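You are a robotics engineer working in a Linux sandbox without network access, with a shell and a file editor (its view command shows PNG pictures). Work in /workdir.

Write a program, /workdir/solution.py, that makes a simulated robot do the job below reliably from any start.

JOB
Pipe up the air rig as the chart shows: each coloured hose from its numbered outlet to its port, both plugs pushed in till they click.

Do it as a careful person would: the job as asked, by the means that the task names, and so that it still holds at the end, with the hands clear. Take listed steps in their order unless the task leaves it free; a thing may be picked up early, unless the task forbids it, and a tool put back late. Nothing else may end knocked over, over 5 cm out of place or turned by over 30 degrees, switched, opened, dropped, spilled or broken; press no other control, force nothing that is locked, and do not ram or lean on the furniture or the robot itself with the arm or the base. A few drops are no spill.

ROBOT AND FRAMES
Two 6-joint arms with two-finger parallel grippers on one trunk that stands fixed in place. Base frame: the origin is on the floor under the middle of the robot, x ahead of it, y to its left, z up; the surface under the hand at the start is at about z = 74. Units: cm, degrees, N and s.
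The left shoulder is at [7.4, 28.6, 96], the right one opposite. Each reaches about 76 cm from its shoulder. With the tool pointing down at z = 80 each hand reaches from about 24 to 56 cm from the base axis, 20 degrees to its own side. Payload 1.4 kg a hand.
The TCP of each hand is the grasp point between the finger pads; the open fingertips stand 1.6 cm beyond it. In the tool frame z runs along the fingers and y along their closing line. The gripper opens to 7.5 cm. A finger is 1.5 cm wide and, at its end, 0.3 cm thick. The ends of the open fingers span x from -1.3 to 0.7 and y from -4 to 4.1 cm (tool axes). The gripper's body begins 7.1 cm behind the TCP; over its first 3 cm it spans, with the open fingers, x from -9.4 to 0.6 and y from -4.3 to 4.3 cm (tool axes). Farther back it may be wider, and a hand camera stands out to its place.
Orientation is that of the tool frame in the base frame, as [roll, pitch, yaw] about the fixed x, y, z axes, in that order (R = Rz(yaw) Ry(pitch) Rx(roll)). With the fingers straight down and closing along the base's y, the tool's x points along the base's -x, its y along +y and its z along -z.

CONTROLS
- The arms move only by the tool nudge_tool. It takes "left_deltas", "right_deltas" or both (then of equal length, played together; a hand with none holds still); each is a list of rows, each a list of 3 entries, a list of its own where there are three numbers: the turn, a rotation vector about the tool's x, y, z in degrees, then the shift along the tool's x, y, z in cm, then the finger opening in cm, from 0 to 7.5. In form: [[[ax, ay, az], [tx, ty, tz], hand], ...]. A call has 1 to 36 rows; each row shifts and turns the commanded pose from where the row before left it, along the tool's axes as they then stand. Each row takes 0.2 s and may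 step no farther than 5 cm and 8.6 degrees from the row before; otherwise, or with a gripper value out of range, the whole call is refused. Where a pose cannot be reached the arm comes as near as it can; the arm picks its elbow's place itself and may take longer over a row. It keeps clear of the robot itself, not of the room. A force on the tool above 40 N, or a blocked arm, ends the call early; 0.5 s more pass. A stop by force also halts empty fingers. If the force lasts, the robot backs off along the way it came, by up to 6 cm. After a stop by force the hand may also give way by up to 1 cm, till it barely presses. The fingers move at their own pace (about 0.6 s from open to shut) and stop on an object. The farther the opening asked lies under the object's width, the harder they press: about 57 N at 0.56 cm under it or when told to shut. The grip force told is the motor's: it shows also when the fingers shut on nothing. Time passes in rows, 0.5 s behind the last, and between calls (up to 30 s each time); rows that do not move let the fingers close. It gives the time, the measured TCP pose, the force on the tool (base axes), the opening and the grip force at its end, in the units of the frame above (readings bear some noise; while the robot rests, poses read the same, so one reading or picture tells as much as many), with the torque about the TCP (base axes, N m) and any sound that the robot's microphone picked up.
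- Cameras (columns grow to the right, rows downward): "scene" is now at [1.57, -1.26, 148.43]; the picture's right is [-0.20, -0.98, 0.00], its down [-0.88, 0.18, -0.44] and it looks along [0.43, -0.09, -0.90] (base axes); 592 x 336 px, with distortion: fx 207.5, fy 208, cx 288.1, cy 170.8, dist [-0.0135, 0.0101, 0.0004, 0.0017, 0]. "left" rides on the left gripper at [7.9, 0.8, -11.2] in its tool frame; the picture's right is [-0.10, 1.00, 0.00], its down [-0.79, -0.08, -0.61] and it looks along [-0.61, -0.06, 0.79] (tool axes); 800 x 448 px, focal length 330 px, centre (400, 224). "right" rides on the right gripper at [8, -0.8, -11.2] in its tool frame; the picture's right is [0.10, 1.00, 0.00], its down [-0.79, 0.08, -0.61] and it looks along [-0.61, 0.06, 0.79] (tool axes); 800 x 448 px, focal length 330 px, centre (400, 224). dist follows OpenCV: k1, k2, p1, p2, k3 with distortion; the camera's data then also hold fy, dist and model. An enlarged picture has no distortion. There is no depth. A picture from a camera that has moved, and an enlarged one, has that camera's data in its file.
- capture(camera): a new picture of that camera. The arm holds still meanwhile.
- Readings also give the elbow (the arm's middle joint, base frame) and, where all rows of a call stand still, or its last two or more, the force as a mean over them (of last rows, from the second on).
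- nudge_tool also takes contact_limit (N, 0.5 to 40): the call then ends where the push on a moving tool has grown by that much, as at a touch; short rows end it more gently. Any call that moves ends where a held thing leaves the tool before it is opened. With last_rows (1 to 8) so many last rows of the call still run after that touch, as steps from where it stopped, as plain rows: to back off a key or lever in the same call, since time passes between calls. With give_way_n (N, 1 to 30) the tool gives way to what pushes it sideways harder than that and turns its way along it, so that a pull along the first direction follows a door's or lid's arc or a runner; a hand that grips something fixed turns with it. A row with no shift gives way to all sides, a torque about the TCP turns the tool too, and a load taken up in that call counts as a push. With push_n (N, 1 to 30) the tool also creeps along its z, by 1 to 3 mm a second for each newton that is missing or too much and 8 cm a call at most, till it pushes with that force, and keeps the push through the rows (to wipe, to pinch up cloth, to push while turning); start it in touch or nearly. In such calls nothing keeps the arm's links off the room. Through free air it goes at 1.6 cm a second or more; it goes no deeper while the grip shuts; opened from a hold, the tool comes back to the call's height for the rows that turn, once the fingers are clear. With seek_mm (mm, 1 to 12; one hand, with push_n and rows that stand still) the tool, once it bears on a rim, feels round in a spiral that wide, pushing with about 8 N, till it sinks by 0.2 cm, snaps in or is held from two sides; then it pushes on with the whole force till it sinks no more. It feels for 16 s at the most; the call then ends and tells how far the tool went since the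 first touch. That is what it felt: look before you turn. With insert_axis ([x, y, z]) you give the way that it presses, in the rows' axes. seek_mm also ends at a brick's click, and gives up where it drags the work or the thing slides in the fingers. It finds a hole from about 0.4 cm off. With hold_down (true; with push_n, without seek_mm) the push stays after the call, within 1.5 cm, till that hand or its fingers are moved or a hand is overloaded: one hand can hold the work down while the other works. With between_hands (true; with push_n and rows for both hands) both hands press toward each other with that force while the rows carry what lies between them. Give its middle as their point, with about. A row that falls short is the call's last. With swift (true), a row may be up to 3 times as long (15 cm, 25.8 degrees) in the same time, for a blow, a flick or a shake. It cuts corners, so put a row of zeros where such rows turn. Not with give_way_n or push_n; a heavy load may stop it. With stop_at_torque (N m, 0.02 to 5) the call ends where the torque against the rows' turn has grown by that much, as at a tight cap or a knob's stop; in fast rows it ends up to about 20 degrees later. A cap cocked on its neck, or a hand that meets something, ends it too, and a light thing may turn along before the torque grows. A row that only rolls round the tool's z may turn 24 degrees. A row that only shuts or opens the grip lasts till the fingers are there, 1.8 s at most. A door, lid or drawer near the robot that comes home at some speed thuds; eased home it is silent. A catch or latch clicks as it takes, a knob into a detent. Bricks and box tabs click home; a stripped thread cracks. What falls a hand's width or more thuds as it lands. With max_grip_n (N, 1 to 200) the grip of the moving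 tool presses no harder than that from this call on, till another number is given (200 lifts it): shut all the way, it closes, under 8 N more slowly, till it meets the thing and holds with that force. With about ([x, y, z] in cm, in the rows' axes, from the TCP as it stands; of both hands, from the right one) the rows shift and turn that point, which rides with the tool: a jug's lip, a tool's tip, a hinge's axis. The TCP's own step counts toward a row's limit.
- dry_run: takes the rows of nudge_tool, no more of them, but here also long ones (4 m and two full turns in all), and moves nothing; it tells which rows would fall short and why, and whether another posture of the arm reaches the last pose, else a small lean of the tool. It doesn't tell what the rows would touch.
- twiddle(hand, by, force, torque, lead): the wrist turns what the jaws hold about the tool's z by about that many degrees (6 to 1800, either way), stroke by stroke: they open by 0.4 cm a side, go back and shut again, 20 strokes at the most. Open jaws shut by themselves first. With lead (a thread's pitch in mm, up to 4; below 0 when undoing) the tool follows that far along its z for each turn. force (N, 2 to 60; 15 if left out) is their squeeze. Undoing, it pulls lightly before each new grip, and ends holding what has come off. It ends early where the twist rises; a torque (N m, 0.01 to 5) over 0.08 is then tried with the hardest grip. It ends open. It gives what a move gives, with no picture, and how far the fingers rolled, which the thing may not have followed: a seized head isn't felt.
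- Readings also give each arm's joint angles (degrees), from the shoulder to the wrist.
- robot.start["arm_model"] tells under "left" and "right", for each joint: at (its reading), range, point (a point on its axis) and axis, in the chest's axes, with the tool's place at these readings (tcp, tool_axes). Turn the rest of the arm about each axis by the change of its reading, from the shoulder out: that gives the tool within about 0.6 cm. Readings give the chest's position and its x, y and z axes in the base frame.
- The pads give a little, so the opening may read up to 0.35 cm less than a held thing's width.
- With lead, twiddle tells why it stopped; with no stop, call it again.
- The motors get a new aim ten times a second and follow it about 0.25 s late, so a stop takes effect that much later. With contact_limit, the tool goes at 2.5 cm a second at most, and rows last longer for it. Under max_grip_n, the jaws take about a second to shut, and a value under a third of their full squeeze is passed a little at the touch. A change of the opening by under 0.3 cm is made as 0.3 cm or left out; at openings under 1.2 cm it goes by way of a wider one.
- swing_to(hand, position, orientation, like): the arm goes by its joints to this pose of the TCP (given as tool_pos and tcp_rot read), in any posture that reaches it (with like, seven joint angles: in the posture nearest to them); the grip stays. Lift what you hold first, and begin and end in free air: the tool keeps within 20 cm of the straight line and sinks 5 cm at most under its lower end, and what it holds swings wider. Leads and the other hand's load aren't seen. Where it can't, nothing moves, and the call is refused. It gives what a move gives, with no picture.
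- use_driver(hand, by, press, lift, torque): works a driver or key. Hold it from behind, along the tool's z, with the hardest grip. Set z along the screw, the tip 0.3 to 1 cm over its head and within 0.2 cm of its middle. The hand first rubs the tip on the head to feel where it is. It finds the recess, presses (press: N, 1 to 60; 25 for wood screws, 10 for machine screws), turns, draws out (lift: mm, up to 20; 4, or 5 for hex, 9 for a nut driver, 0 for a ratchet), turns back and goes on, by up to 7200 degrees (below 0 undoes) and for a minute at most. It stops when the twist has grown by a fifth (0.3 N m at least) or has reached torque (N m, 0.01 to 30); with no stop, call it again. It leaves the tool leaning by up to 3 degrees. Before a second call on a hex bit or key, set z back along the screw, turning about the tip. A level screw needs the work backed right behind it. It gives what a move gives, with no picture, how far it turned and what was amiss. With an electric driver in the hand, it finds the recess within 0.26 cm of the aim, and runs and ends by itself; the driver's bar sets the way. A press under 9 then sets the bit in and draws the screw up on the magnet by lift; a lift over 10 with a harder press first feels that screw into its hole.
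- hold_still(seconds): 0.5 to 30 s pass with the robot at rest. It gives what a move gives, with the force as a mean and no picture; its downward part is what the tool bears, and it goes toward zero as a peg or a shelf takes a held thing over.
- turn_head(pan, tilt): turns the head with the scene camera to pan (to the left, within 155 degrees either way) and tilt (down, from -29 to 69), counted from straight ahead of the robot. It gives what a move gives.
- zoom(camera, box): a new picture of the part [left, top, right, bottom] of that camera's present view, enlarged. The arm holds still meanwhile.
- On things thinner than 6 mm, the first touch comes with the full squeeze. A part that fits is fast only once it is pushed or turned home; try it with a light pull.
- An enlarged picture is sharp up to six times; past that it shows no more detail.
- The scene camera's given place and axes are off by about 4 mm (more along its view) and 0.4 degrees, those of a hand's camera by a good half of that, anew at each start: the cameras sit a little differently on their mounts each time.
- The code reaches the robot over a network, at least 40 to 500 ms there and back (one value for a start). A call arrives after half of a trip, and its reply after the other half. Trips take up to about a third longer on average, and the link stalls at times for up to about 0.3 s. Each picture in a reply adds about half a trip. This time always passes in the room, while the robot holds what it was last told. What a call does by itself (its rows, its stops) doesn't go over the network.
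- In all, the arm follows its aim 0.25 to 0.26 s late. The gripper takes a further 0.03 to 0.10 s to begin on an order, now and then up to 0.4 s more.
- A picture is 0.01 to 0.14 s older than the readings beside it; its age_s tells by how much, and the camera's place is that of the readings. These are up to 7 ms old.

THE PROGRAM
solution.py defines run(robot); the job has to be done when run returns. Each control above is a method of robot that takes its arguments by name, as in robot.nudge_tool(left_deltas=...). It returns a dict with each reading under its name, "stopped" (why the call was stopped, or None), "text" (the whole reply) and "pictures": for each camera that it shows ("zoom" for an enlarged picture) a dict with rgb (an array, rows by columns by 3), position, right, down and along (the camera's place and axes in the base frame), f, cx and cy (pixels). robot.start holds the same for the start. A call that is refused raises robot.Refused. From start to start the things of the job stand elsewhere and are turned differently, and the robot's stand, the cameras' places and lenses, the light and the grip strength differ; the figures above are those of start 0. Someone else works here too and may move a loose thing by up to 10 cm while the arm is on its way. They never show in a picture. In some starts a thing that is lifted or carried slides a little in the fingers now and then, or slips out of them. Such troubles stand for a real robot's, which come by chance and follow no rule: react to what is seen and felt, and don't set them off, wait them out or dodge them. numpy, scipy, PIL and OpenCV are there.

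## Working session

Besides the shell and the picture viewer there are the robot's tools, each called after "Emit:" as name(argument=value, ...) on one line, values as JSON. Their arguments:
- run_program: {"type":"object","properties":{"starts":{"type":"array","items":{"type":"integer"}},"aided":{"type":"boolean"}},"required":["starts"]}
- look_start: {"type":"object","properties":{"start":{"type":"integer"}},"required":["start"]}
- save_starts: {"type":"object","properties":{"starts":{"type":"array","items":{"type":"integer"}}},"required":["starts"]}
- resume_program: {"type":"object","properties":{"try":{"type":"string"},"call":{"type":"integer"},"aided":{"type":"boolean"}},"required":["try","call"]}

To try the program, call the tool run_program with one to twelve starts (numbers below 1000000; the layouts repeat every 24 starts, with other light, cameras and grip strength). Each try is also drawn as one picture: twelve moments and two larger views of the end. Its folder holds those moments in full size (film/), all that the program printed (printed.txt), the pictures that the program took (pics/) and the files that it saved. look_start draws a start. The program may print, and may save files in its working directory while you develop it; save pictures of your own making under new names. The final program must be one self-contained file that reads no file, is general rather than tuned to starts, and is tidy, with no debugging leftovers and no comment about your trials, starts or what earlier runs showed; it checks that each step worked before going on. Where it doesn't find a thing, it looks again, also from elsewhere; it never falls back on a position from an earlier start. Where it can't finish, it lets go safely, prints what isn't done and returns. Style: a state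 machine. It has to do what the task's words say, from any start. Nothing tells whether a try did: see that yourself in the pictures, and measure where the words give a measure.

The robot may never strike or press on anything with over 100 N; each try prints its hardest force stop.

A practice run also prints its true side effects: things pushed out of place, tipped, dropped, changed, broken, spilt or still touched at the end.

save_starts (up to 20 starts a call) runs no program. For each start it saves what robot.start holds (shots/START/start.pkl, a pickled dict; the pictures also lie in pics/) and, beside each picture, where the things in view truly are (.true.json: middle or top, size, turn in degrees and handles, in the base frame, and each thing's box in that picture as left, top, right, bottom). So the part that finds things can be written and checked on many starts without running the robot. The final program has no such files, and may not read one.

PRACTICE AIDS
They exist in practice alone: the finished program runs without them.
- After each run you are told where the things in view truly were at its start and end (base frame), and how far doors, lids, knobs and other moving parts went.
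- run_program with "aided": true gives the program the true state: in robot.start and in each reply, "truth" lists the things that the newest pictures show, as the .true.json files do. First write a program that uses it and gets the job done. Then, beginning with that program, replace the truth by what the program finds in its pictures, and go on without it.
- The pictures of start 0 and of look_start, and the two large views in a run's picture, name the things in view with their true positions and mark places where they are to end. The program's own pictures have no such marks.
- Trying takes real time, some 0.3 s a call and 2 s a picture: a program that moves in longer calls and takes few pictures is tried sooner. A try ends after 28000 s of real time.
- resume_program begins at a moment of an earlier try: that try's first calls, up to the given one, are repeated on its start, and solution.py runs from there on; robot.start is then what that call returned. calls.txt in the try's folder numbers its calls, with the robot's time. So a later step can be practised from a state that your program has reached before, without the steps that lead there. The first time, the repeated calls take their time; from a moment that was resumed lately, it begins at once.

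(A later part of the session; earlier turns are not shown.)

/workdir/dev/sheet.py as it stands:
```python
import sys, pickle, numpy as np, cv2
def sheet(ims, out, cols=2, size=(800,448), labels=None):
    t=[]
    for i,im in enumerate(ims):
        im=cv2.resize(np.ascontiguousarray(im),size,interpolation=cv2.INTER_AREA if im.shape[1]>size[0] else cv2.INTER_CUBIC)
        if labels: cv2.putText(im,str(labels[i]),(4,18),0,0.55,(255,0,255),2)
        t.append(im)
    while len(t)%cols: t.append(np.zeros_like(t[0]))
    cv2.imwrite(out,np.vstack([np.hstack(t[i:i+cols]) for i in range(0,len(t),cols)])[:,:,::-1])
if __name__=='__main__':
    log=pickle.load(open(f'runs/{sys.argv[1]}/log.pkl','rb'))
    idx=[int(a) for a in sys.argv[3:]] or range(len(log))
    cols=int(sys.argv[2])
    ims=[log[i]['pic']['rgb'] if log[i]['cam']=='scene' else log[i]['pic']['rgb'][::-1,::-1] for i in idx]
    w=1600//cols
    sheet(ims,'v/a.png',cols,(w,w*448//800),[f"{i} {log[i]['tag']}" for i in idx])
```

```bash
mkdir -p /workdir/src; cd /workdir; cat > src/10_core.py <<'E'
"""Pipes up the air rig as its chart shows.

Units are cm, degrees and N; places are in the base frame unless said otherwise.
"""
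import itertools

import cv2
import numpy as np
from scipy.optimize import least_squares, linear_sum_assignment
from scipy.spatial.transform import Rotation

TABLE = 74.0
UP = np.array([0.0, 0.0, 1.0])
SIDES = {"left": 1, "right": -1}


class Trouble(Exception):
    """A step did not work; the state machine decides how to go on."""


# ---------------------------------------------------------------- geometry

def turn(vector):
    """The rotation matrix of a rotation vector in degrees."""
    return cv2.Rodrigues(np.radians(np.asarray(vector, float)))[0]


def turn_vector(matrix):
    return Rotation.from_matrix(matrix).as_rotvec(degrees=True)


def unit(vector):
    return vector / (np.linalg.norm(vector, axis=-1, keepdims=True) + 1e-12)


def wrap(angle):
    return (angle + 180.0) % 360.0 - 180.0


def level(heading):
    """The level unit vector with this heading."""
    return np.array([np.cos(np.radians(heading)), np.sin(np.radians(heading)), 0.0])


def heading_of(vector):
    return np.degrees(np.arctan2(vector[1], vector[0]))


def frame(heading, pitch=0.0):
    """Axes whose x has this heading and rises by this pitch."""
    return turn([0, 0, heading]) @ turn([0, -pitch, 0])


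def hand_axes(heading, tilt):
    """Tool axes with the fingers down, leaning forward by tilt, and the camera behind."""
    return frame(heading, tilt) @ np.diag([-1.0, 1.0, -1.0])


def poses_between(start, end, step, angle):
    """Evenly spaced poses after start, up to and with end."""
    swing = turn_vector(start[1].T @ end[1])
    shift = end[0] - start[0]
    count = max(1, int(np.ceil(max(np.linalg.norm(shift) / step, np.linalg.norm(swing) / angle))))
    return [(start[0] + shift * k / count, start[1] @ turn(swing * k / count)) for k in range(1, count + 1)]


class Chain:
    """The kinematics of one arm."""
    JOINTS = [0, 1, 3, 4, 5, 6]

    def __init__(self, start, side):
        model = start["arm_model"][side]
        chest = np.array(start["chest position"], float)
        self.side = side
        self.at = np.array(model["at"], float)[self.JOINTS]
        self.range = np.array(model["range"], float)[self.JOINTS]
        self.axes = unit(np.array(model["axis"], float)[self.JOINTS])
        self.points = np.array(model["point"], float)[self.JOINTS] + chest
        self.tcp = np.array(model["tcp"], float) + chest
        self.tool = Rotation.from_matrix(np.array(model["tool_axes"], float).T).as_matrix()

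    def links(self, q):
        """The tool's place and axes, and every joint's axis and a point on it."""
        rotation, shift = np.eye(3), np.zeros(3)
        axes, points = np.empty((6, 3)), np.empty((6, 3))
        for j in range(6):
            axes[j], points[j] = rotation @ self.axes[j], rotation @ self.points[j] + shift
            rotation = rotation @ turn(self.axes[j] * (q[j] - self.at[j]))
            shift = points[j] - rotation @ self.points[j]
        return rotation @ self.tcp + shift, rotation @ self.tool, axes, points

    def pose(self, q):
        return self.links(q)[:2]

    def solve(self, pose, seed=None, margin=0.0):
        """The joint angles of a pose, or None where the arm does not reach it."""
        if seed is None:
            swing = -SIDES[self.side] * heading_of(pose[0] - self.points[0])
            seed = [swing, 45, 90, 40, 90, swing]
        q = np.array(seed, float)
        for _ in range(25):
            place, rotation, axes, points = self.links(q)
            error = np.r_[pose[0] - place, 20 * np.radians(turn_vector(pose[1] @ rotation.T))]
            if np.abs(error).max() < 1e-3:
                inside = (q >= self.range[:, 0] + margin) & (q <= self.range[:, 1] - margin)
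                return q if inside.all() else None
            jacobian = np.vstack([np.cross(axes, place - points).T, 20 * axes.T])
            change = np.linalg.solve(jacobian.T @ jacobian + 1e-3 * np.eye(6), jacobian.T @ error)
            q += np.degrees(change) * min(1.0, 0.35 / np.abs(change).max())
        return None


# ---------------------------------------------------------------- arms

class Arm:
    """One arm: its calibration, its last command, and moves that allow for joint friction."""
    STIFFNESS = np.array([80.0, 80.0, 70.0, 10.0, 10.0, 10.0])  # N m per radian

    def __init__(self, robot, side):
        self.robot, self.side = robot, side
        self.chain = Chain(robot.start, side)
        self.offset = np.zeros(6)  # true joint angles less read ones
        self.mount = np.zeros(6)  # true camera turn and shift against the given ones
        self.lag = np.array([[0.55, 1.1, 0.95, 1.0, 0.7, 0.6]] * 2)  # rising, falling
        self.opening = 7.5
        self.read(robot.start)
        self.aim = self.read_pose

    def read(self, reply):
        self.reply = reply
        place, angles = reply[self.side + "_tool_pos"], reply[self.side + "_tcp_rot"]
        self.read_pose = np.array(place, float), Rotation.from_euler("xyz", angles, degrees=True).as_matrix()
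        rough = np.array(reply[self.side + "_joint angles"], float)[Chain.JOINTS]
        fine = self.chain.solve(self.read_pose, rough, margin=-5)
        self.q = rough if fine is None or np.abs(fine - rough).max() > 0.5 else fine
        self.width = reply[self.side + "_width"]
        self.force = np.array(reply[self.side + "_wrist_force"], float)

    @property
    def pose(self):
        """Where the tool truly is."""
        return self.chain.pose(self.q + self.offset)

    def reaches(self, pose, margin=6.0):
        q = self.chain.solve(pose, margin=margin)
        return q is not None and q[2] > 30

    def joints_for(self, pose, seed=None):
        """The joint readings at which the tool truly has this pose."""
        q = self.chain.solve(pose, (self.q if seed is None else seed) + self.offset, margin=-3)
        if q is None:
            raise Trouble("a pose is out of reach")
        return q - self.offset

    def play(self, commands, opening=None, still=2):
        """Runs through joint commands; gives the reason of a stop, or None."""
        if opening is not None:
            self.opening = opening
        steps, last = [], self.aim
        for q in commands:
            steps += poses_between(last, self.chain.pose(q), 4.9, 8.5)
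            last = steps[-1]
        steps += [last] * still
        for first in range(0, len(steps), 36):
            rows = []
            for place, axes in steps[first:first + 36]:
                rows.append([turn_vector(self.aim[1].T @ axes).tolist(),
                             (self.aim[1].T @ (place - self.aim[0])).tolist(), float(self.opening)])
                self.aim = place, axes
            self.read(self.robot.nudge_tool(**{self.side + "_deltas": rows}))
            if self.reply["stopped"]:
                self.aim = self.read_pose
                return self.reply["stopped"]
        return None

    def lead(self, target, origin):
        """The command that brings each joint from origin to target against its friction."""
        way = target - origin
        moved = target + np.where(way > 0, self.lag[0], -self.lag[1])
        return np.where(np.abs(way) > 0.06, moved, origin + (self.lag[0] - self.lag[1]) / 2)

    def move(self, *poses, opening=None, step=3.5):
        """Goes along straight lines through the poses."""
        path, last = [self.q], self.pose
        for pose in poses:
            for last in poses_between(last, pose, step, 2 * step):
                path.append(self.joints_for(last, path[-1]))
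        commands = [self.lead(q, before) for before, q in zip(path, path[1:])]
        stopped = self.play(commands, opening)
        if stopped:
            raise Trouble("a move was stopped: " + stopped)

    def settle(self, pose, point=np.zeros(3), within=0.08, tries=5):
        """Corrects until a point of the tool is where the pose puts it; gives the error left."""
        for attempt in range(tries + 1):
            place, axes = self.pose
            error = np.linalg.norm(place + axes @ point - pose[0] - pose[1] @ point)
            if attempt == tries or (error < within and np.linalg.norm(turn_vector(axes.T @ pose[1])) < 0.8):
                return error
            before, target = self.q, self.joints_for(pose)
            command = self.lead(target, before)
            stopped = self.play([command])
            if stopped:
                raise Trouble("a move was stopped: " + stopped)
            for j in np.flatnonzero(np.abs(target - before) > 0.06):
                way = np.sign(target[j] - before[j])
                lag = self.lag[0 if way > 0 else 1]
                if (self.q[j] - before[j]) * way > 0.05:
                    lag[j] += 0.6 * ((command[j] - self.q[j]) * way - lag[j])
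                else:
                    lag[j] += 0.1
            self.lag = np.clip(self.lag, 0.1, 2.5)

    def look(self, box=None):
        """A picture from this hand's camera, enlarged if a box is given."""
        if box is None:
            return View(self, self.robot.capture(camera=self.side)["pictures"][self.side])
        return View(self, self.robot.zoom(camera=self.side, box=[int(round(b)) for b in box])["pictures"]["zoom"])


class View:
    """A picture from a hand camera, placed by the arm's present calibration."""

    def __init__(self, arm, picture):
        self.arm, self.q, self.opening = arm, arm.q.copy(), arm.width
        self.rgb = np.ascontiguousarray(picture["rgb"], np.uint8)
        self.f, self.centre = float(picture["f"]), np.array([picture["cx"], picture["cy"]], float) - 0.5
        place, axes = arm.read_pose
        given = Rotation.from_matrix(np.array([picture[k] for k in ("right", "down", "along")], float).T)
        self.given = axes.T @ (np.array(picture["position"], float) - place), axes.T @ given.as_matrix()
        self.slack = np.zeros(6)  # this picture's own share of the joint errors
        self.place_camera()

    def place_camera(self):
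        self.tool = self.arm.chain.pose(self.q + self.arm.offset + self.slack)
        self.position = self.tool[0] + self.tool[1] @ (self.given[0] + self.arm.mount[3:])
        self.axes = self.tool[1] @ turn(self.arm.mount[:3]) @ self.given[1]

    def depth(self, points):
        return (points - self.position) @ self.axes[:, 2]

    def project(self, points):
        local = (points - self.position) @ self.axes
        return self.f * local[..., :2] / np.maximum(local[..., 2:], 0.5) + self.centre

    def rays(self, pixels):
        flat = (np.asarray(pixels, float) - self.centre) / self.f
        return np.concatenate([flat, np.ones_like(flat[..., :1])], axis=-1) @ self.axes.T

    def on_level(self, pixels, height):
        """Where the rays of pixels meet a level plane."""
        rays = self.rays(pixels)
        return self.position + rays * (height - self.position[2]) / np.minimum(rays[..., 2:], -1e-3)

    def holds(self, pixels, border=0):
        size = np.array(self.rgb.shape[1::-1])
        return ((pixels >= border) & (pixels <= size - 1 - border)).all(axis=-1)

E
cat > dev/hook.py <<'E'

# ---- dev hook
import pickle, time as _time
np.set_printoptions(precision=2, suppress=True, linewidth=200)
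LOG = []
class _Robot:
    def __init__(s, robot):
        s._r = robot; s.start = robot.start; s.Refused = robot.Refused; s.n = 0; s.truth = {}; s.t = 0
    def __getattr__(s, name):
        f = getattr(s._r, name)
        def g(**k):
            r = f(**k); s.n += 1; s.t = r.get('t', s.t)
            if r.get('truth') is not None: s.truth = r['truth']
            return r
        return g
_look = Arm.look
def look(s, box=None):
    v = _look(s, box)
    LOG.append(dict(n=s.robot.n, side=s.side, box=box, reply={k: x for k, x in s.reply.items() if k not in ('pictures', 'truth', 'text', 'arm_model')},
                    truth=s.robot.truth, offset=s.offset.copy(), mount=s.mount.copy(), tag=TAG[0]))
    return v
TAG = ['']
Arm.look = look
_run = run
def run(robot):
    r = _Robot(robot)
    try: _run(r)
    finally:
        pickle.dump(dict(start={k: x for k, x in robot.start.items() if k != 'pictures'}, log=LOG), open('log.pkl', 'wb'))
        print('calls', r.n, 't', r.t, 'cpu', round(_time.process_time(), 1))
E
cat > dev/exp_survey.py <<'E'
def run(robot):
    arms = {s: Arm(robot, s) for s in SIDES}
    P = lambda x, y, z, h, t: (np.array([x, y, z], float), hand_axes(h, t))
    for s, k in SIDES.items(): arms[s].move(P(27, 38*k, 97, 0, 5), opening=7.5)
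    for s, k in SIDES.items():
        a = arms[s]
        for p in (P(42, 38*k, 94, 0, 10), P(42, 18*k, 94, 0, 15), P(27, 14*k, 94, 0, 5), P(40, 0, 89, 0, 28), P(38, 20*k, 87, -30*k, 30), P(38, -3*k, 87, 15*k, 25), P(40, 8*k, 100, -8*k, 55)):
            a.move(p); a.look()
        a.move(P(27, 38*k, 97, 0, 5))
        print(s, a.pose[0], a.lag.tolist())
E
python - <<'E'
import pickle
exec(open('src/10_core.py').read())
st=pickle.load(open('shots/0/start.pkl','rb'))
P = lambda x, y, z, h, t: (np.array([x, y, z], float), hand_axes(h, t))
for s,k in SIDES.items():
    c=Chain(st,s)
    for p in (P(27, 38*k, 97, 0, 5),P(42, 38*k, 94, 0, 10), P(42, 18*k, 94, 0, 15), P(27, 14*k, 94, 0, 5), P(40, 0, 89, 0, 28), P(38, 20*k, 87, -30*k, 30), P(38, -3*k, 87, 15*k, 25), P(40, 8*k, 100, -8*k, 55)):
        q=c.solve(p); print(s,p[0],None if q is None else q.round())
E
cat src/10_core.py dev/exp_survey.py dev/hook.py > solution.py
```

```text
left [27. 38. 97.] [-18.  -6. 112.  69.  88. -18.]
left [42. 38. 94.] [-12.  22.  86.  62.  88. -12.]
left [42. 18. 94.] [18. 20. 89. 56. 95. 18.]
left [27. 14. 94.] [ 34.   3. 110.  63.  93.  34.]
left [40.  0. 89.] [ 45.  30.  87.  42. 109.  41.]
left [38. 20. 87.] [ 15.   3. 130.  18.  83. -13.]
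left [38. -3. 87.] [ 49.  39.  78.  52. 112.  62.]
left [ 40.   8. 100.] [ 42.  -4. 118.  16. 117.  21.]
right [ 27. -38.  97.] [-18.  -6. 112.  69.  88. -18.]
right [ 42. -38.  94.] [-12.  22.  86.  62.  88. -12.]
right [ 42. -18.  94.] [18. 20. 89. 56. 95. 18.]
right [ 27. -14.  94.] [ 34.   3. 110.  63.  93.  34.]
right [40.  0. 89.] [ 45.  30.  87.  42. 109.  41.]
right [ 38. -20.  87.] [ 15.   3. 130.  18.  83. -13.]
right [38.  3. 87.] [ 49.  39.  78.  52. 112.  62.]
right [ 40.  -8. 100.] [ 42.  -4. 118.  16. 117.  21.]
```

Emit:
run_program(starts=[1,2,3,4,5,6,7,8,9,10,11,12], aided=true)

```text
start 1: the program ran to its end; ended at 43 s after 32 calls; force stops 0; side effects: none; picture: runs/016_start1/film.png
truly, at the start (base frame, cm): blue air hose middle [31.2, 6.1, 74.5]; blue hose plug middle [42.7, 3.8, 74.6], turned -117.0 degrees; blue hose plug middle [40.2, -1.4, 74.6], turned -114.0 degrees; red air hose middle [31.2, -6.4, 74.3]; red hose plug middle [43.1, -6.1, 74.6], turned -106.0 degrees; red hose plug middle [41.2, -13.0, 74.6], turned -106.0 degrees; yellow air hose middle [41.5, 27.5, 74.3]; yellow hose plug middle [50.8, 37.2, 74.6], turned -56.0 degrees; black air hose middle [28.2, 15.2, 74.3]; black hose plug middle [39.0, 20.4, 74.6], turned -81.0 degrees; black hose plug middle [40.0, 13.8, 74.6], turned -78.0 degrees; green air hose middle [27.8, -31.0, 74.3]; green hose plug middle [41.3, -29.1, 74.6], turned -98.0 degrees; green hose plug middle [40.4, -36.3, 74.6], turned -98.0 degrees
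truly, at the end (base frame, cm): blue air hose middle [31.2, 6.1, 74.5]; blue hose plug middle [42.7, 3.8, 74.6], turned -117.0 degrees; blue hose plug middle [40.2, -1.4, 74.6], turned -114.0 degrees; red air hose middle [31.2, -6.4, 74.3]; red hose plug middle [43.1, -6.1, 74.6], turned -106.0 degrees; red hose plug middle [41.2, -13.0, 74.6], turned -106.0 degrees; yellow air hose middle [41.5, 27.5, 74.3]; yellow hose plug middle [50.8, 37.2, 74.6], turned -56.0 degrees; black air hose middle [28.2, 15.2, 74.3]; black hose plug middle [39.0, 20.4, 74.6], turned -81.0 degrees; black hose plug middle [40.0, 13.8, 74.6], turned -78.0 degrees; green air hose middle [27.8, -31.0, 74.3]; green hose plug middle [41.3, -29.1, 74.6], turned -98.0 degrees; green hose plug middle [40.4, -36.3, 74.6], turned -98.0 degrees
left [26.44 38.13 97.04] [[0.55, 1.1, 0.95, 1.0, 0.7, 0.6], [0.55, 1.1, 0.95, 1.0, 0.7, 0.6]]
right [ 26.68 -38.28  97.01] [[0.55, 1.1, 0.95, 1.0, 0.7, 0.6], [0.55, 1.1, 0.95, 1.0, 0.7, 0.6]]
calls 32 t 42.7 cpu 0.7

start 2: the program ran to its end; ended at 59 s after 32 calls; force stops 0; side effects: none; picture: runs/016_start2/film.png
truly, at the start (base frame, cm): blue air hose middle [32.2, 3.4, 74.3]; blue hose plug middle [44.0, 4.8, 74.6], turned -100.0 degrees; blue hose plug middle [42.7, -2.2, 74.6], turned -100.0 degrees; red air hose middle [31.3, -8.4, 74.3]; red hose plug middle [43.2, -7.9, 74.6], turned -106.0 degrees; red hose plug middle [41.3, -14.9, 74.6], turned -106.0 degrees; yellow air hose middle [52.7, 40.7, 74.3]; yellow hose plug middle [66.3, 39.5, 74.6], turned -110.0 degrees; yellow hose plug middle [63.8, 32.8, 74.6], turned -110.0 degrees; black air hose middle [33.4, 21.1, 74.3]; black hose plug middle [45.0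, 24.2, 74.6], turned -92.0 degrees; black hose plug middle [44.7, 17.0, 74.6], turned -92.0 degrees; green air hose middle [31.3, -30.9, 74.3]; green hose plug middle [44.2, -26.5, 74.6], turned -86.0 degrees; green hose plug middle [44.7, -33.7, 74.6], turned -86.0 degrees
truly, at the end (base frame, cm): blue air hose middle [32.2, 3.4, 74.3]; blue hose plug middle [44.0, 4.8, 74.6], turned -100.0 degrees; blue hose plug middle [42.7, -2.2, 74.6], turned -100.0 degrees; red air hose middle [31.3, -8.4, 74.3]; red hose plug middle [43.2, -7.9, 74.6], turned -106.0 degrees; red hose plug middle [41.3, -14.9, 74.6], turned -106.0 degrees; yellow air hose middle [52.7, 40.7, 74.3]; yellow hose plug middle [66.3, 39.5, 74.6], turned -110.0 degrees; black air hose middle [33.4, 21.1, 74.3]; black hose plug middle [45.0, 24.2, 74.6], turned -92.0 degrees; black hose plug middle [44.7, 17.0, 74.6], turned -92.0 degrees; green air hose middle [31.3, -30.9, 74.3]; green hose plug middle [44.2, -26.5, 74.6], turned -86.0 degrees; green hose plug middle [44.7, -33.7, 74.6], turned -86.0 degrees
left [26.91 37.83 96.9 ] [[0.55, 1.1, 0.95, 1.0, 0.7, 0.6], [0.55, 1.1, 0.95, 1.0, 0.7, 0.6]]
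right [ 26.94 -37.86  97.11] [[0.55, 1.1, 0.95, 1.0, 0.7, 0.6], [0.55, 1.1, 0.95, 1.0, 0.7, 0.6]]
calls 32 t 58.8 cpu 0.7

start 3: the program ran to its end; ended at 48 s after 32 calls; force stops 0; side effects: none; picture: runs/016_start3/film.png
truly, at the start (base frame, cm): blue air hose middle [32.0, 6.2, 74.3]; blue hose plug middle [42.6, 11.5, 74.6], turned -81.0 degrees; blue hose plug middle [43.8, 4.3, 74.6], turned -81.0 degrees; red air hose middle [39.1, -4.1, 74.3]; red hose plug middle [51.0, -4.4, 74.6], turned -109.0 degrees; red hose plug middle [48.7, -11.2, 74.6], turned -109.0 degrees; yellow air hose middle [46.7, 40.6, 74.3]; yellow hose plug middle [60.1, 43.1, 74.6], turned -95.0 degrees; yellow hose plug middle [59.5, 35.9, 74.6], turned -95.0 degrees; black air hose middle [38.4, 30.5, 74.3]; black hose plug middle [50.4, 30.3, 74.6], turned -108.0 degrees; black hose plug middle [48.1, 23.4, 74.6], turned -108.0 degrees; green air hose middle [41.7, -25.8, 74.3]; green hose plug middle [51.2, -16.0, 74.6], turned -59.0 degrees; green hose plug middle [54.9, -22.2, 74.6], turned -60.0 degrees
truly, at the end (base frame, cm): blue air hose middle [32.0, 6.2, 74.3]; blue hose plug middle [42.6, 11.5, 74.6], turned -81.0 degrees; blue hose plug middle [43.8, 4.3, 74.6], turned -81.0 degrees; red air hose middle [39.1, -4.1, 74.3]; red hose plug middle [51.0, -4.4, 74.6], turned -109.0 degrees; red hose plug middle [48.7, -11.2, 74.6], turned -109.0 degrees; yellow air hose middle [46.7, 40.6, 74.3]; yellow hose plug middle [60.1, 43.1, 74.6], turned -95.0 degrees; yellow hose plug middle [59.5, 35.9, 74.6], turned -95.0 degrees; black air hose middle [38.4, 30.5, 74.3]; black hose plug middle [50.4, 30.3, 74.6], turned -108.0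 degrees; black hose plug middle [48.1, 23.4, 74.6], turned -108.0 degrees; green air hose middle [41.7, -25.8, 74.3]; green hose plug middle [51.2, -16.0, 74.6], turned -59.0 degrees; green hose plug middle [54.9, -22.2, 74.6], turned -60.0 degrees
left [26.79 38.12 96.83] [[0.55, 1.1, 0.95, 1.0, 0.7, 0.6], [0.55, 1.1, 0.95, 1.0, 0.7, 0.6]]
right [ 26.61 -38.15  96.97] [[0.55, 1.1, 0.95, 1.0, 0.7, 0.6], [0.55, 1.1, 0.95, 1.0, 0.7, 0.6]]
calls 32 t 48.3 cpu 0.7

start 4: the program ran to its end; ended at 53 s after 32 calls; force stops 0; side effects: none; picture: runs/016_start4/film.png
truly, at the start (base frame, cm): blue air hose middle [28.0, 3.2, 74.3]; blue hose plug middle [40.1, 6.0, 74.6], turned -90.0 degrees; blue hose plug middle [38.5, 1.0, 74.6], turned -80.0 degrees; red air hose middle [32.8, -7.9, 74.3]; red hose plug middle [44.6, -10.8, 74.6], turned -115.0 degrees; red hose plug middle [40.5, -16.7, 74.6], turned -123.0 degrees; yellow air hose middle [48.9, 43.5, 74.3]; yellow hose plug middle [61.3, 37.9, 74.6], turned -130.0 degrees; yellow hose plug middle [56.7, 32.3, 74.6], turned -130.0 degrees; black air hose middle [32.8, 27.0, 74.3]; black hose plug middle [44.2, 23.5, 74.6], turned -125.0 degrees; black hose plug middle [40.1, 17.6, 74.6], turned -125.0 degrees; green air hose middle [34.2, -18.0, 74.3]; green hose plug middle [47.0, -22.7, 74.6], turned -125.0 degrees; green hose plug middle [42.9, -28.6, 74.6], turned -125.0 degrees
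truly, at the end (base frame, cm): blue air hose middle [28.0, 3.2, 74.3]; blue hose plug middle [40.1, 6.0, 74.6], turned -90.0 degrees; blue hose plug middle [38.5, 1.0, 74.6], turned -80.0 degrees; red air hose middle [32.8, -7.9, 74.3]; red hose plug middle [44.6, -10.8, 74.6], turned -115.0 degrees; red hose plug middle [40.5, -16.7, 74.6], turned -123.0 degrees; yellow air hose middle [48.9, 43.5, 74.3]; black air hose middle [32.8, 27.0, 74.3]; black hose plug middle [44.2, 23.5, 74.6], turned -125.0 degrees; black hose plug middle [40.1, 17.6, 74.6], turned -125.0 degrees; green air hose middle [34.2, -18.0, 74.3]; green hose plug middle [47.0, -22.7, 74.6], turned -125.0 degrees; green hose plug middle [42.9, -28.6, 74.6], turned -125.0 degrees
left [26.64 38.16 96.72] [[0.55, 1.1, 0.95, 1.0, 0.7, 0.6], [0.55, 1.1, 0.95, 1.0, 0.7, 0.6]]
right [ 26.65 -38.23  96.76] [[0.55, 1.1, 0.95, 1.0, 0.7, 0.6], [0.55, 1.1, 0.95, 1.0, 0.7, 0.6]]
calls 32 t 53.3 cpu 0.7

start 5: the program ran to its end; ended at 56 s after 32 calls; force stops 0; side effects: none; picture: runs/016_start5/film.png
truly, at the start (base frame, cm): blue air hose middle [26.1, -0.4, 74.3]; blue hose plug middle [35.4, 6.9, 74.6], turned -70.0 degrees; blue hose plug middle [38.0, 0.4, 74.6], turned -68.0 degrees; red air hose middle [31.5, -24.1, 74.3]; red hose plug middle [39.9, -15.6, 74.6], turned -62.0 degrees; red hose plug middle [43.3, -22.0, 74.6], turned -62.0 degrees; yellow air hose middle [35.4, 32.3, 74.3]; yellow hose plug middle [49.0, 32.0, 74.6], turned -106.0 degrees; yellow hose plug middle [47.0, 25.1, 74.6], turned -106.0 degrees; black air hose middle [33.6, 14.1, 74.3]; black hose plug middle [45.5, 12.7, 74.6], turned -114.0 degrees; black hose plug middle [42.6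, 6.2, 74.6], turned -115.0 degrees; green air hose middle [55.7, -28.0, 74.3]; green hose plug middle [68.6, -22.6, 74.6], turned -118.0 degrees; green hose plug middle [65.2, -29.0, 74.6], turned -118.0 degrees
truly, at the end (base frame, cm): blue air hose middle [26.1, -0.4, 74.3]; blue hose plug middle [35.4, 6.9, 74.6], turned -70.0 degrees; blue hose plug middle [38.0, 0.4, 74.6], turned -68.0 degrees; red air hose middle [31.5, -24.1, 74.3]; red hose plug middle [39.9, -15.6, 74.6], turned -62.0 degrees; red hose plug middle [43.3, -22.0, 74.6], turned -62.0 degrees; yellow air hose middle [35.4, 32.3, 74.3]; yellow hose plug middle [49.0, 32.0, 74.6], turned -106.0 degrees; yellow hose plug middle [47.0, 25.1, 74.6], turned -106.0 degrees; black air hose middle [33.6, 14.1, 74.3]; black hose plug middle [45.5, 12.7, 74.6], turned -114.0 degrees; black hose plug middle [42.6, 6.2, 74.6], turned -115.0 degrees; green air hose middle [55.7, -28.0, 74.3]; green hose plug middle [68.6, -22.6, 74.6], turned -118.0 degrees; green hose plug middle [65.2, -29.0, 74.6], turned -118.0 degrees
left [26.91 38.22 96.82] [[0.55, 1.1, 0.95, 1.0, 0.7, 0.6], [0.55, 1.1, 0.95, 1.0, 0.7, 0.6]]
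right [ 26.66 -38.03  96.91] [[0.55, 1.1, 0.95, 1.0, 0.7, 0.6], [0.55, 1.1, 0.95, 1.0, 0.7, 0.6]]
calls 32 t 56.1 cpu 0.7

start 6: the program ran to its end; ended at 54 s after 32 calls; force stops 0; side effects: none; picture: runs/016_start6/film.png
truly, at the start (base frame, cm): blue air hose middle [34.6, 15.5, 74.3]; blue hose plug middle [46.3, 18.5, 74.6], turned -93.0 degrees; blue hose plug middle [45.6, 11.2, 74.6], turned -91.0 degrees; red air hose middle [35.7, -11.5, 74.3]; red hose plug middle [42.9, -2.0, 74.6], turned -55.0 degrees; red hose plug middle [47.1, -7.9, 74.6], turned -55.0 degrees; yellow air hose middle [48.2, 46.2, 74.3]; yellow hose plug middle [61.0, 41.3, 74.6], turned -126.0 degrees; yellow hose plug middle [56.7, 35.5, 74.6], turned -126.0 degrees; black air hose middle [33.1, 17.5, 74.4]; black hose plug middle [43.6, 21.8, 74.6], turned -84.0 degrees; black hose plug middle [45.1, 16.9, 74.6], turned -79.0 degrees; green air hose middle [44.8, -24.3, 74.3]; green hose plug middle [58.3, -25.9, 74.6], turned -112.0 degrees; green hose plug middle [55.7, -32.6, 74.6], turned -112.0 degrees
truly, at the end (base frame, cm): blue air hose middle [34.6, 15.5, 74.3]; blue hose plug middle [46.3, 18.5, 74.6], turned -93.0 degrees; blue hose plug middle [45.6, 11.2, 74.6], turned -91.0 degrees; red air hose middle [35.7, -11.5, 74.3]; red hose plug middle [42.9, -2.0, 74.6], turned -55.0 degrees; red hose plug middle [47.1, -7.9, 74.6], turned -55.0 degrees; yellow air hose middle [48.2, 46.2, 74.3]; yellow hose plug middle [61.0, 41.3, 74.6], turned -126.0 degrees; yellow hose plug middle [56.7, 35.5, 74.6], turned -126.0 degrees; black air hose middle [33.1, 17.5, 74.4]; black hose plug middle [43.6, 21.8, 74.6], turned -84.0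 degrees; black hose plug middle [45.1, 16.9, 74.6], turned -79.0 degrees; green air hose middle [44.8, -24.3, 74.3]; green hose plug middle [58.3, -25.9, 74.6], turned -112.0 degrees; green hose plug middle [55.7, -32.6, 74.6], turned -112.0 degrees
left [26.55 37.95 96.71] [[0.55, 1.1, 0.95, 1.0, 0.7, 0.6], [0.55, 1.1, 0.95, 1.0, 0.7, 0.6]]
right [ 26.67 -38.05  96.82] [[0.55, 1.1, 0.95, 1.0, 0.7, 0.6], [0.55, 1.1, 0.95, 1.0, 0.7, 0.6]]
calls 32 t 53.4 cpu 0.7

start 7: the program ran to its end; ended at 47 s after 32 calls; force stops 0; side effects: none; picture: runs/016_start7/film.png
truly, at the start (base frame, cm): blue air hose middle [32.7, 7.9, 74.3]; blue hose plug middle [42.9, 14.7, 74.6], turned -72.0 degrees; blue hose plug middle [44.2, 7.4, 74.6], turned -73.0 degrees; red air hose middle [34.1, -1.1, 74.3]; red hose plug middle [44.7, 1.3, 74.6], turned -99.0 degrees; red hose plug middle [46.2, -4.4, 74.6], turned -93.0 degrees; yellow air hose middle [38.0, 46.1, 74.3]; yellow hose plug middle [50.9, 50.6, 74.6], turned -86.0 degrees; yellow hose plug middle [51.3, 43.4, 74.6], turned -86.0 degrees; black air hose middle [35.9, 19.6, 74.3]; black hose plug middle [45.3, 27.0, 74.6], turned -69.0 degrees; black hose plug middle [47.9, 20.2, 74.6], turned -69.0 degrees; green air hose middle [53.8, -13.2, 74.4]; green hose plug middle [67.2, -10.6, 74.6], turned -128.0 degrees; green hose plug middle [62.8, -16.3, 74.6], turned -128.0 degrees
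truly, at the end (base frame, cm): blue air hose middle [32.7, 7.9, 74.3]; blue hose plug middle [42.9, 14.7, 74.6], turned -72.0 degrees; blue hose plug middle [44.2, 7.4, 74.6], turned -73.0 degrees; red air hose middle [34.1, -1.1, 74.3]; red hose plug middle [44.7, 1.3, 74.6], turned -99.0 degrees; red hose plug middle [46.2, -4.4, 74.6], turned -93.0 degrees; yellow air hose middle [38.0, 46.1, 74.3]; yellow hose plug middle [50.9, 50.6, 74.6], turned -86.0 degrees; yellow hose plug middle [51.3, 43.4, 74.6], turned -86.0 degrees; black air hose middle [35.9, 19.6, 74.3]; black hose plug middle [45.3, 27.0, 74.6], turned -69.0 degrees; black hose plug middle [47.9, 20.2, 74.6], turned -69.0 degrees; green air hose middle [53.8, -13.2, 74.4]; green hose plug middle [62.8, -16.3, 74.6], turned -128.0 degrees
left [26.76 37.99 96.96] [[0.55, 1.1, 0.95, 1.0, 0.7, 0.6], [0.55, 1.1, 0.95, 1.0, 0.7, 0.6]]
right [ 26.79 -38.12  96.76] [[0.55, 1.1, 0.95, 1.0, 0.7, 0.6], [0.55, 1.1, 0.95, 1.0, 0.7, 0.6]]
calls 32 t 46.7 cpu 0.7

start 8: the program ran to its end; ended at 41 s after 32 calls; force stops 0; side effects: none; picture: runs/016_start8/film.png
truly, at the start (base frame, cm): blue air hose middle [38.9, 3.7, 74.3]; blue hose plug middle [50.6, 6.4, 74.6], turned -94.0 degrees; blue hose plug middle [50.0, -0.8, 74.6], turned -94.0 degrees; red air hose middle [25.9, -4.3, 74.3]; red hose plug middle [35.9, 3.3, 74.7], turned -67.0 degrees; red hose plug middle [37.6, -5.2, 74.6], turned -75.0 degrees; yellow air hose middle [54.4, 32.3, 74.3]; yellow hose plug middle [64.5, 41.4, 74.6], turned -64.0 degrees; yellow hose plug middle [67.7, 34.9, 74.6], turned -64.0 degrees; black air hose middle [39.7, 13.8, 74.3]; black hose plug middle [47.1, 23.1, 74.6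], turned -56.0 degrees; black hose plug middle [51.2, 17.2, 74.6], turned -56.0 degrees; green air hose middle [33.4, -27.8, 74.3]; green hose plug middle [47.0, -26.6, 74.6], turned -100.0 degrees; green hose plug middle [45.8, -33.7, 74.6], turned -100.0 degrees
truly, at the end (base frame, cm): blue air hose middle [38.9, 3.7, 74.3]; blue hose plug middle [50.6, 6.4, 74.6], turned -94.0 degrees; blue hose plug middle [50.0, -0.8, 74.6], turned -94.0 degrees; red air hose middle [25.9, -4.3, 74.3]; red hose plug middle [35.9, 3.3, 74.7], turned -67.0 degrees; red hose plug middle [37.6, -5.2, 74.6], turned -75.0 degrees; yellow air hose middle [54.4, 32.3, 74.3]; black air hose middle [39.7, 13.8, 74.3]; black hose plug middle [47.1, 23.1, 74.6], turned -56.0 degrees; black hose plug middle [51.2, 17.2, 74.6], turned -56.0 degrees; green air hose middle [33.4, -27.8, 74.3]; green hose plug middle [47.0, -26.6, 74.6], turned -100.0 degrees; green hose plug middle [45.8, -33.7, 74.6], turned -100.0 degrees
left [26.71 38.04 96.68] [[0.55, 1.1, 0.95, 1.0, 0.7, 0.6], [0.55, 1.1, 0.95, 1.0, 0.7, 0.6]]
right [ 26.47 -38.19  96.8 ] [[0.55, 1.1, 0.95, 1.0, 0.7, 0.6], [0.55, 1.1, 0.95, 1.0, 0.7, 0.6]]
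calls 32 t 41.4 cpu 0.7

start 9: the program ran to its end; ended at 53 s after 32 calls; force stops 0; side effects: none; picture: runs/016_start9/film.png
truly, at the start (base frame, cm): blue air hose middle [37.8, 1.1, 74.3]; blue hose plug middle [49.6, -0.4, 74.6], turned -115.0 degrees; blue hose plug middle [46.6, -6.9, 74.6], turned -115.0 degrees; red air hose middle [37.9, -21.2, 74.3]; red hose plug middle [47.3, -14.0, 74.6], turned -68.0 degrees; red hose plug middle [49.5, -19.7, 74.6], turned -65.0 degrees; yellow air hose middle [48.9, 23.0, 74.3]; yellow hose plug middle [58.9, 31.2, 74.6], turned -56.0 degrees; black air hose middle [34.3, 16.9, 74.3]; black hose plug middle [46.2, 16.4, 74.6], turned -110.0 degrees; black hose plug middle [43.7, 9.6, 74.6], turned -110.0 degrees; green air hose middle [33.4, -32.7, 74.4]; green hose plug middle [46.0, -29.9, 74.6], turned 107.0 degrees; green hose plug middle [45.3, -36.8, 74.8], turned 62.0 degrees
truly, at the end (base frame, cm): blue air hose middle [37.8, 1.1, 74.3]; blue hose plug middle [49.6, -0.4, 74.6], turned -115.0 degrees; blue hose plug middle [46.6, -6.9, 74.6], turned -115.0 degrees; red air hose middle [37.9, -21.2, 74.3]; red hose plug middle [47.3, -14.0, 74.6], turned -68.0 degrees; red hose plug middle [49.5, -19.7, 74.6], turned -65.0 degrees; yellow air hose middle [48.9, 23.0, 74.3]; yellow hose plug middle [58.9, 31.2, 74.6], turned -56.0 degrees; black air hose middle [34.3, 16.9, 74.3]; black hose plug middle [46.2, 16.4, 74.6], turned -110.0 degrees; black hose plug middle [43.7, 9.6, 74.6], turned -110.0 degrees; green air hose middle [33.4, -32.7, 74.4]; green hose plug middle [46.0, -29.9, 74.6], turned 107.0 degrees; green hose plug middle [45.3, -36.8, 74.8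], turned 62.0 degrees
left [26.76 38.15 96.81] [[0.55, 1.1, 0.95, 1.0, 0.7, 0.6], [0.55, 1.1, 0.95, 1.0, 0.7, 0.6]]
right [ 26.62 -37.97  96.87] [[0.55, 1.1, 0.95, 1.0, 0.7, 0.6], [0.55, 1.1, 0.95, 1.0, 0.7, 0.6]]
calls 32 t 52.4 cpu 0.7

start 10: the program ran to its end; ended at 41 s after 32 calls; force stops 0; side effects: none; picture: runs/016_start10/film.png
truly, at the start (base frame, cm): blue air hose middle [37.8, 5.6, 74.3]; blue hose plug middle [50.4, 5.6, 74.6], turned -125.0 degrees; blue hose plug middle [46.3, -0.3, 74.6], turned -125.0 degrees; red air hose middle [36.8, -5.4, 74.3]; red hose plug middle [48.6, -7.3, 74.6], turned -117.0 degrees; red hose plug middle [45.3, -13.7, 74.6], turned -117.0 degrees; yellow air hose middle [36.8, 21.2, 74.3]; yellow hose plug middle [50.4, 20.9, 74.6], turned -76.0 degrees; black air hose middle [30.1, 12.1, 74.4]; black hose plug middle [40.8, 16.3, 74.7], turned -84.0 degrees; black hose plug middle [42.1, 10.1, 74.6], turned -85.0 degrees; green air hose middle [43.2, -35.9, 74.3]; green hose plug middle [52.3, -25.7, 74.6], turned -57.0 degrees; green hose plug middle [56.3, -31.7, 74.6], turned -57.0 degrees
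truly, at the end (base frame, cm): blue air hose middle [37.8, 5.6, 74.3]; blue hose plug middle [50.4, 5.6, 74.6], turned -125.0 degrees; blue hose plug middle [46.3, -0.3, 74.6], turned -125.0 degrees; red air hose middle [36.8, -5.4, 74.3]; red hose plug middle [48.6, -7.3, 74.6], turned -117.0 degrees; red hose plug middle [45.3, -13.7, 74.6], turned -117.0 degrees; yellow air hose middle [36.8, 21.2, 74.3]; yellow hose plug middle [48.7, 27.9, 74.6], turned -76.0 degrees; yellow hose plug middle [50.4, 20.9, 74.6], turned -76.0 degrees; black air hose middle [30.1, 12.1, 74.4]; black hose plug middle [40.8, 16.3, 74.7], turned -84.0 degrees; black hose plug middle [42.1, 10.1, 74.6], turned -85.0 degrees; green air hose middle [43.2, -35.9, 74.3]; green hose plug middle [52.3, -25.7, 74.6], turned -57.0 degrees; green hose plug middle [56.3, -31.7, 74.6], turned -57.0 degrees
left [26.62 38.13 96.84] [[0.55, 1.1, 0.95, 1.0, 0.7, 0.6], [0.55, 1.1, 0.95, 1.0, 0.7, 0.6]]
right [ 26.61 -38.08  96.71] [[0.55, 1.1, 0.95, 1.0, 0.7, 0.6], [0.55, 1.1, 0.95, 1.0, 0.7, 0.6]]
calls 32 t 41.4 cpu 0.7

start 11: the program ran to its end; ended at 43 s after 32 calls; force stops 0; side effects: none; picture: runs/016_start11/film.png
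truly, at the start (base frame, cm): blue air hose middle [30.9, 6.9, 74.3]; blue hose plug middle [42.8, 6.0, 74.6], turned -112.0 degrees; blue hose plug middle [40.2, -0.7, 74.6], turned -112.0 degrees; red air hose middle [29.0, -17.8, 74.3]; red hose plug middle [37.5, -9.4, 74.6], turned -63.0 degrees; red hose plug middle [40.8, -15.8, 74.6], turned -63.0 degrees; yellow air hose middle [37.4, 29.4, 74.3]; yellow hose plug middle [46.4, 39.7, 74.6], turned -57.0 degrees; yellow hose plug middle [50.3, 33.6, 74.6], turned -56.0 degrees; black air hose middle [32.9, 19.9, 74.5]; black hose plug middle [44.3, 23.0, 74.7], turned -91.0 degrees; black hose plug middle [44.3, 16.2, 74.6], turned -92.0 degrees; green air hose middle [53.4, -25.4, 74.4]; green hose plug middle [64.6, -16.7, 74.6], turned -81.0 degrees; green hose plug middle [65.7, -23.8, 74.6], turned -81.0 degrees; air chart middle [71.6, 11.0, 87.3], turned -87.0 degrees
truly, at the end (base frame, cm): blue air hose middle [30.9, 6.9, 74.3]; blue hose plug middle [42.8, 6.0, 74.6], turned -112.0 degrees; blue hose plug middle [40.2, -0.7, 74.6], turned -112.0 degrees; red air hose middle [29.0, -17.8, 74.3]; red hose plug middle [37.5, -9.4, 74.6], turned -63.0 degrees; red hose plug middle [40.8, -15.8, 74.6], turned -63.0 degrees; yellow air hose middle [37.4, 29.4, 74.3]; yellow hose plug middle [46.4, 39.7, 74.6], turned -57.0 degrees; yellow hose plug middle [50.3, 33.6, 74.6], turned -56.0 degrees; black air hose middle [32.9, 19.9, 74.5]; black hose plug middle [44.3, 23.0, 74.7], turned -91.0 degrees; black hose plug middle [44.3, 16.2, 74.6], turned -92.0 degrees; green air hose middle [53.4, -25.4, 74.4]; green hose plug middle [64.6, -16.7, 74.6], turned -81.0 degrees; green hose plug middle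 [65.7, -23.8, 74.6], turned -81.0 degrees
left [26.55 37.95 96.83] [[0.55, 1.1, 0.95, 1.0, 0.7, 0.6], [0.55, 1.1, 0.95, 1.0, 0.7, 0.6]]
right [ 26.93 -37.86  96.88] [[0.55, 1.1, 0.95, 1.0, 0.7, 0.6], [0.55, 1.1, 0.95, 1.0, 0.7, 0.6]]
calls 32 t 42.9 cpu 0.7

start 12: the program ran to its end; ended at 40 s after 32 calls; force stops 0; side effects: none; picture: runs/016_start12/film.png
truly, at the start (base frame, cm): blue air hose middle [32.0, 13.1, 74.5]; blue hose plug middle [44.8, 15.5, 74.6], turned -99.0 degrees; blue hose plug middle [39.4, 1.8, 75.1], turned -131.0 degrees; red air hose middle [38.8, 6.4, 74.3]; red hose plug middle [50.3, 9.2, 74.6], turned -99.0 degrees; red hose plug middle [49.9, 1.1, 74.6], turned -96.0 degrees; yellow air hose middle [52.9, 49.5, 74.3]; yellow hose plug middle [66.5, 50.9, 74.6], turned -99.0 degrees; yellow hose plug middle [65.3, 43.8, 74.6], turned -99.0 degrees; black air hose middle [39.5, 23.0, 74.3]; black hose plug middle [50.9, 26.4, 74.6], turned -91.0 degrees; black hose plug middle [50.9, 19.2, 74.6], turned -91.0 degrees; green air hose middle [46.8, -16.6, 74.3]; green hose plug middle [60.3, -14.3, 74.6], turned -96.0 degrees; green hose plug middle [59.6, -21.5, 74.6], turned -96.0 degrees
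truly, at the end (base frame, cm): blue air hose middle [32.0, 13.1, 74.5]; blue hose plug middle [44.8, 15.5, 74.6], turned -99.0 degrees; blue hose plug middle [39.4, 1.8, 75.1], turned -131.0 degrees; red air hose middle [38.8, 6.4, 74.3]; red hose plug middle [50.3, 9.2, 74.6], turned -99.0 degrees; red hose plug middle [49.9, 1.1, 74.6], turned -96.0 degrees; yellow air hose middle [52.9, 49.5, 74.3]; yellow hose plug middle [66.5, 50.9, 74.6], turned -99.0 degrees; yellow hose plug middle [65.3, 43.8, 74.6], turned -99.0 degrees; black air hose middle [39.5, 23.0, 74.3]; black hose plug middle [50.9, 26.4, 74.6], turned -91.0 degrees; black hose plug middle [50.9, 19.2, 74.6], turned -91.0 degrees; green air hose middle [46.8, -16.6, 74.3]; green hose plug middle [60.3, -14.3, 74.6], turned -96.0 degrees; green hose plug middle [59.6, -21.5, 74.6], turned -96.0 degrees
left [26.71 38.05 96.78] [[0.55, 1.1, 0.95, 1.0, 0.7, 0.6], [0.55, 1.1, 0.95, 1.0, 0.7, 0.6]]
right [ 26.75 -38.11  96.82] [[0.55, 1.1, 0.95, 1.0, 0.7, 0.6], [0.55, 1.1, 0.95, 1.0, 0.7, 0.6]]
calls 32 t 40.2 cpu 0.7
```

```bash
cd /workdir
cat > dev/load.py <<'E'
import glob, json, pickle, sys, numpy as np, cv2
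np.set_printoptions(precision=2, suppress=True, linewidth=200)
exec(''.join(open(f).read() for f in sorted(glob.glob('/workdir/src/*.py'))))
from sheet import sheet
class Fake:
    def __init__(s, start): s.start = start
def load(run, only=None, calibrated=False):
    d = pickle.load(open(f'/workdir/runs/{run}/log.pkl', 'rb'))
    arms = {s: Arm(Fake(d['start']), s) for s in SIDES}; views = []
    for i, l in enumerate(d['log']):
        if only is not None and not only(i, l): continue
        f = f"/workdir/runs/{run}/pics/{l['n']:03d}_{l['side'] if l['box'] is None else 'zoom'}"
        try: pic = json.load(open(f + '.json'))
        except FileNotFoundError: continue
        pic['rgb'] = cv2.imread(f + '.png')[:, :, ::-1]
        a = arms[l['side']]; a.read(l['reply'])
        if calibrated: a.offset, a.mount = l['offset'], l['mount']
        v = View(a, pic); v.log = l; v.i = i; views.append(v)
    return arms, views
def show(ims, cols=4, labels=None, flip=True, w=1600):
    sheet([im[::-1, ::-1] if flip else im for im in ims], '/workdir/v/a.png', cols, (w // cols, w // cols * ims[0].shape[0] // ims[0].shape[1]), labels)
def true_plugs(views):
    T = {}
    for v in views:
        for t in v.log['truth'] or []:
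            if 'plug' in t['name']: T[t['name'], tuple(t['centre'])] = t
    return list(T.values())
E
cd dev; python -c "
from load import *
a,V=load('016_start7'); a,W=load('016_start1'); show([v.rgb for v in V+W[:6]],4,[v.i for v in V+W[:6]])"
```

```text
(no output)
```

View /workdir/v/a.png

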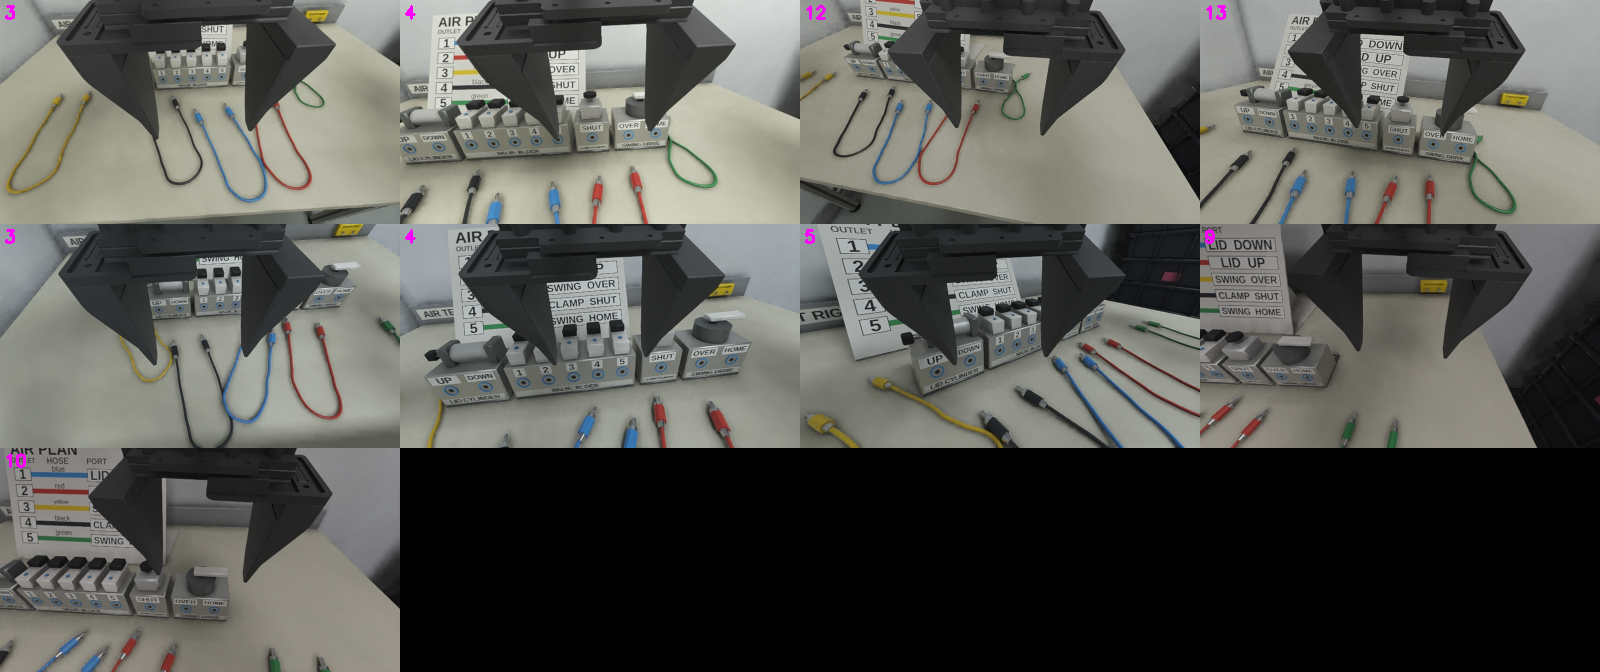

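```bash
cd /workdir; ls runs/016_start7/pics | grep png | tr '\n' ' '; cat runs/016_start7/calls.txt | tr '\n' ';'; python -c "
import pickle
print([l['n'] for l in pickle.load(open('runs/016_start7/log.pkl','rb'))['log']])"
```

```text
000_left.png 000_right.png 000_scene.png 005_left.png 007_left.png 010_left.png 012_left.png 015_left.png 017_left.png 020_left.png 024_right.png 026_right.png 029_right.png 031_right.png 034_right.png 036_right.png 039_right.png 1 1.7 s nudge_tool;2 3.2 s nudge_tool;3 5.3 s nudge_tool;4 5.5 s capture;5 8.0 s nudge_tool;6 8.2 s capture;7 10.5 s nudge_tool;8 10.7 s capture;9 13.2 s nudge_tool;10 13.4 s capture;11 15.9 s nudge_tool;12 16.1 s capture;13 18.8 s nudge_tool;14 19.0 s capture;15 21.4 s nudge_tool;16 21.6 s capture;17 24.9 s nudge_tool;18 27.1 s nudge_tool;19 27.3 s capture;20 29.8 s nudge_tool;21 30.0 s capture;22 32.2 s nudge_tool;23 32.4 s capture;24 35.1 s nudge_tool;25 35.3 s capture;26 37.7 s nudge_tool;27 38.0 s capture;28 40.6 s nudge_tool;29 40.8 s capture;30 43.3 s nudge_tool;31 43.5 s capture;32 46.7 s nudge_tool;[4, 6, 8, 10, 12, 14, 16, 19, 21, 23, 25, 27, 29, 31]
```

```bash
cd /workdir/dev; python - <<'E'
s=open('load.py').read()
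s=s.replace("""    for i, l in enumerate(d['log']):
""","""    files = sorted((f[:-4] for f in glob.glob(f'/workdir/runs/{run}/pics/*.png') if '/000_' not in f), key=lambda f: int(f.split('/')[-1].split('_')[0]))
    if len(files) != len(d['log']): print('!! pictures', len(files), 'log', len(d['log']))
    for i, (l, f) in enumerate(zip(d['log'], files)):
""").replace("""        f = f"/workdir/runs/{run}/pics/{l['n']:03d}_{l['side'] if l['box'] is None else 'zoom'}"
        try: pic = json.load(open(f + '.json'))
        except FileNotFoundError: continue
""","""        pic = json.load(open(f + '.json'))
""")
open('load.py','w').write(s)
E
python -c "
from load import *
a,V=load('016_start7'); a,W=load('016_start1'); show([v.rgb for v in V+W[:6]],4,[v.i for v in V+W[:6]])"
```

```text
(no output)
```

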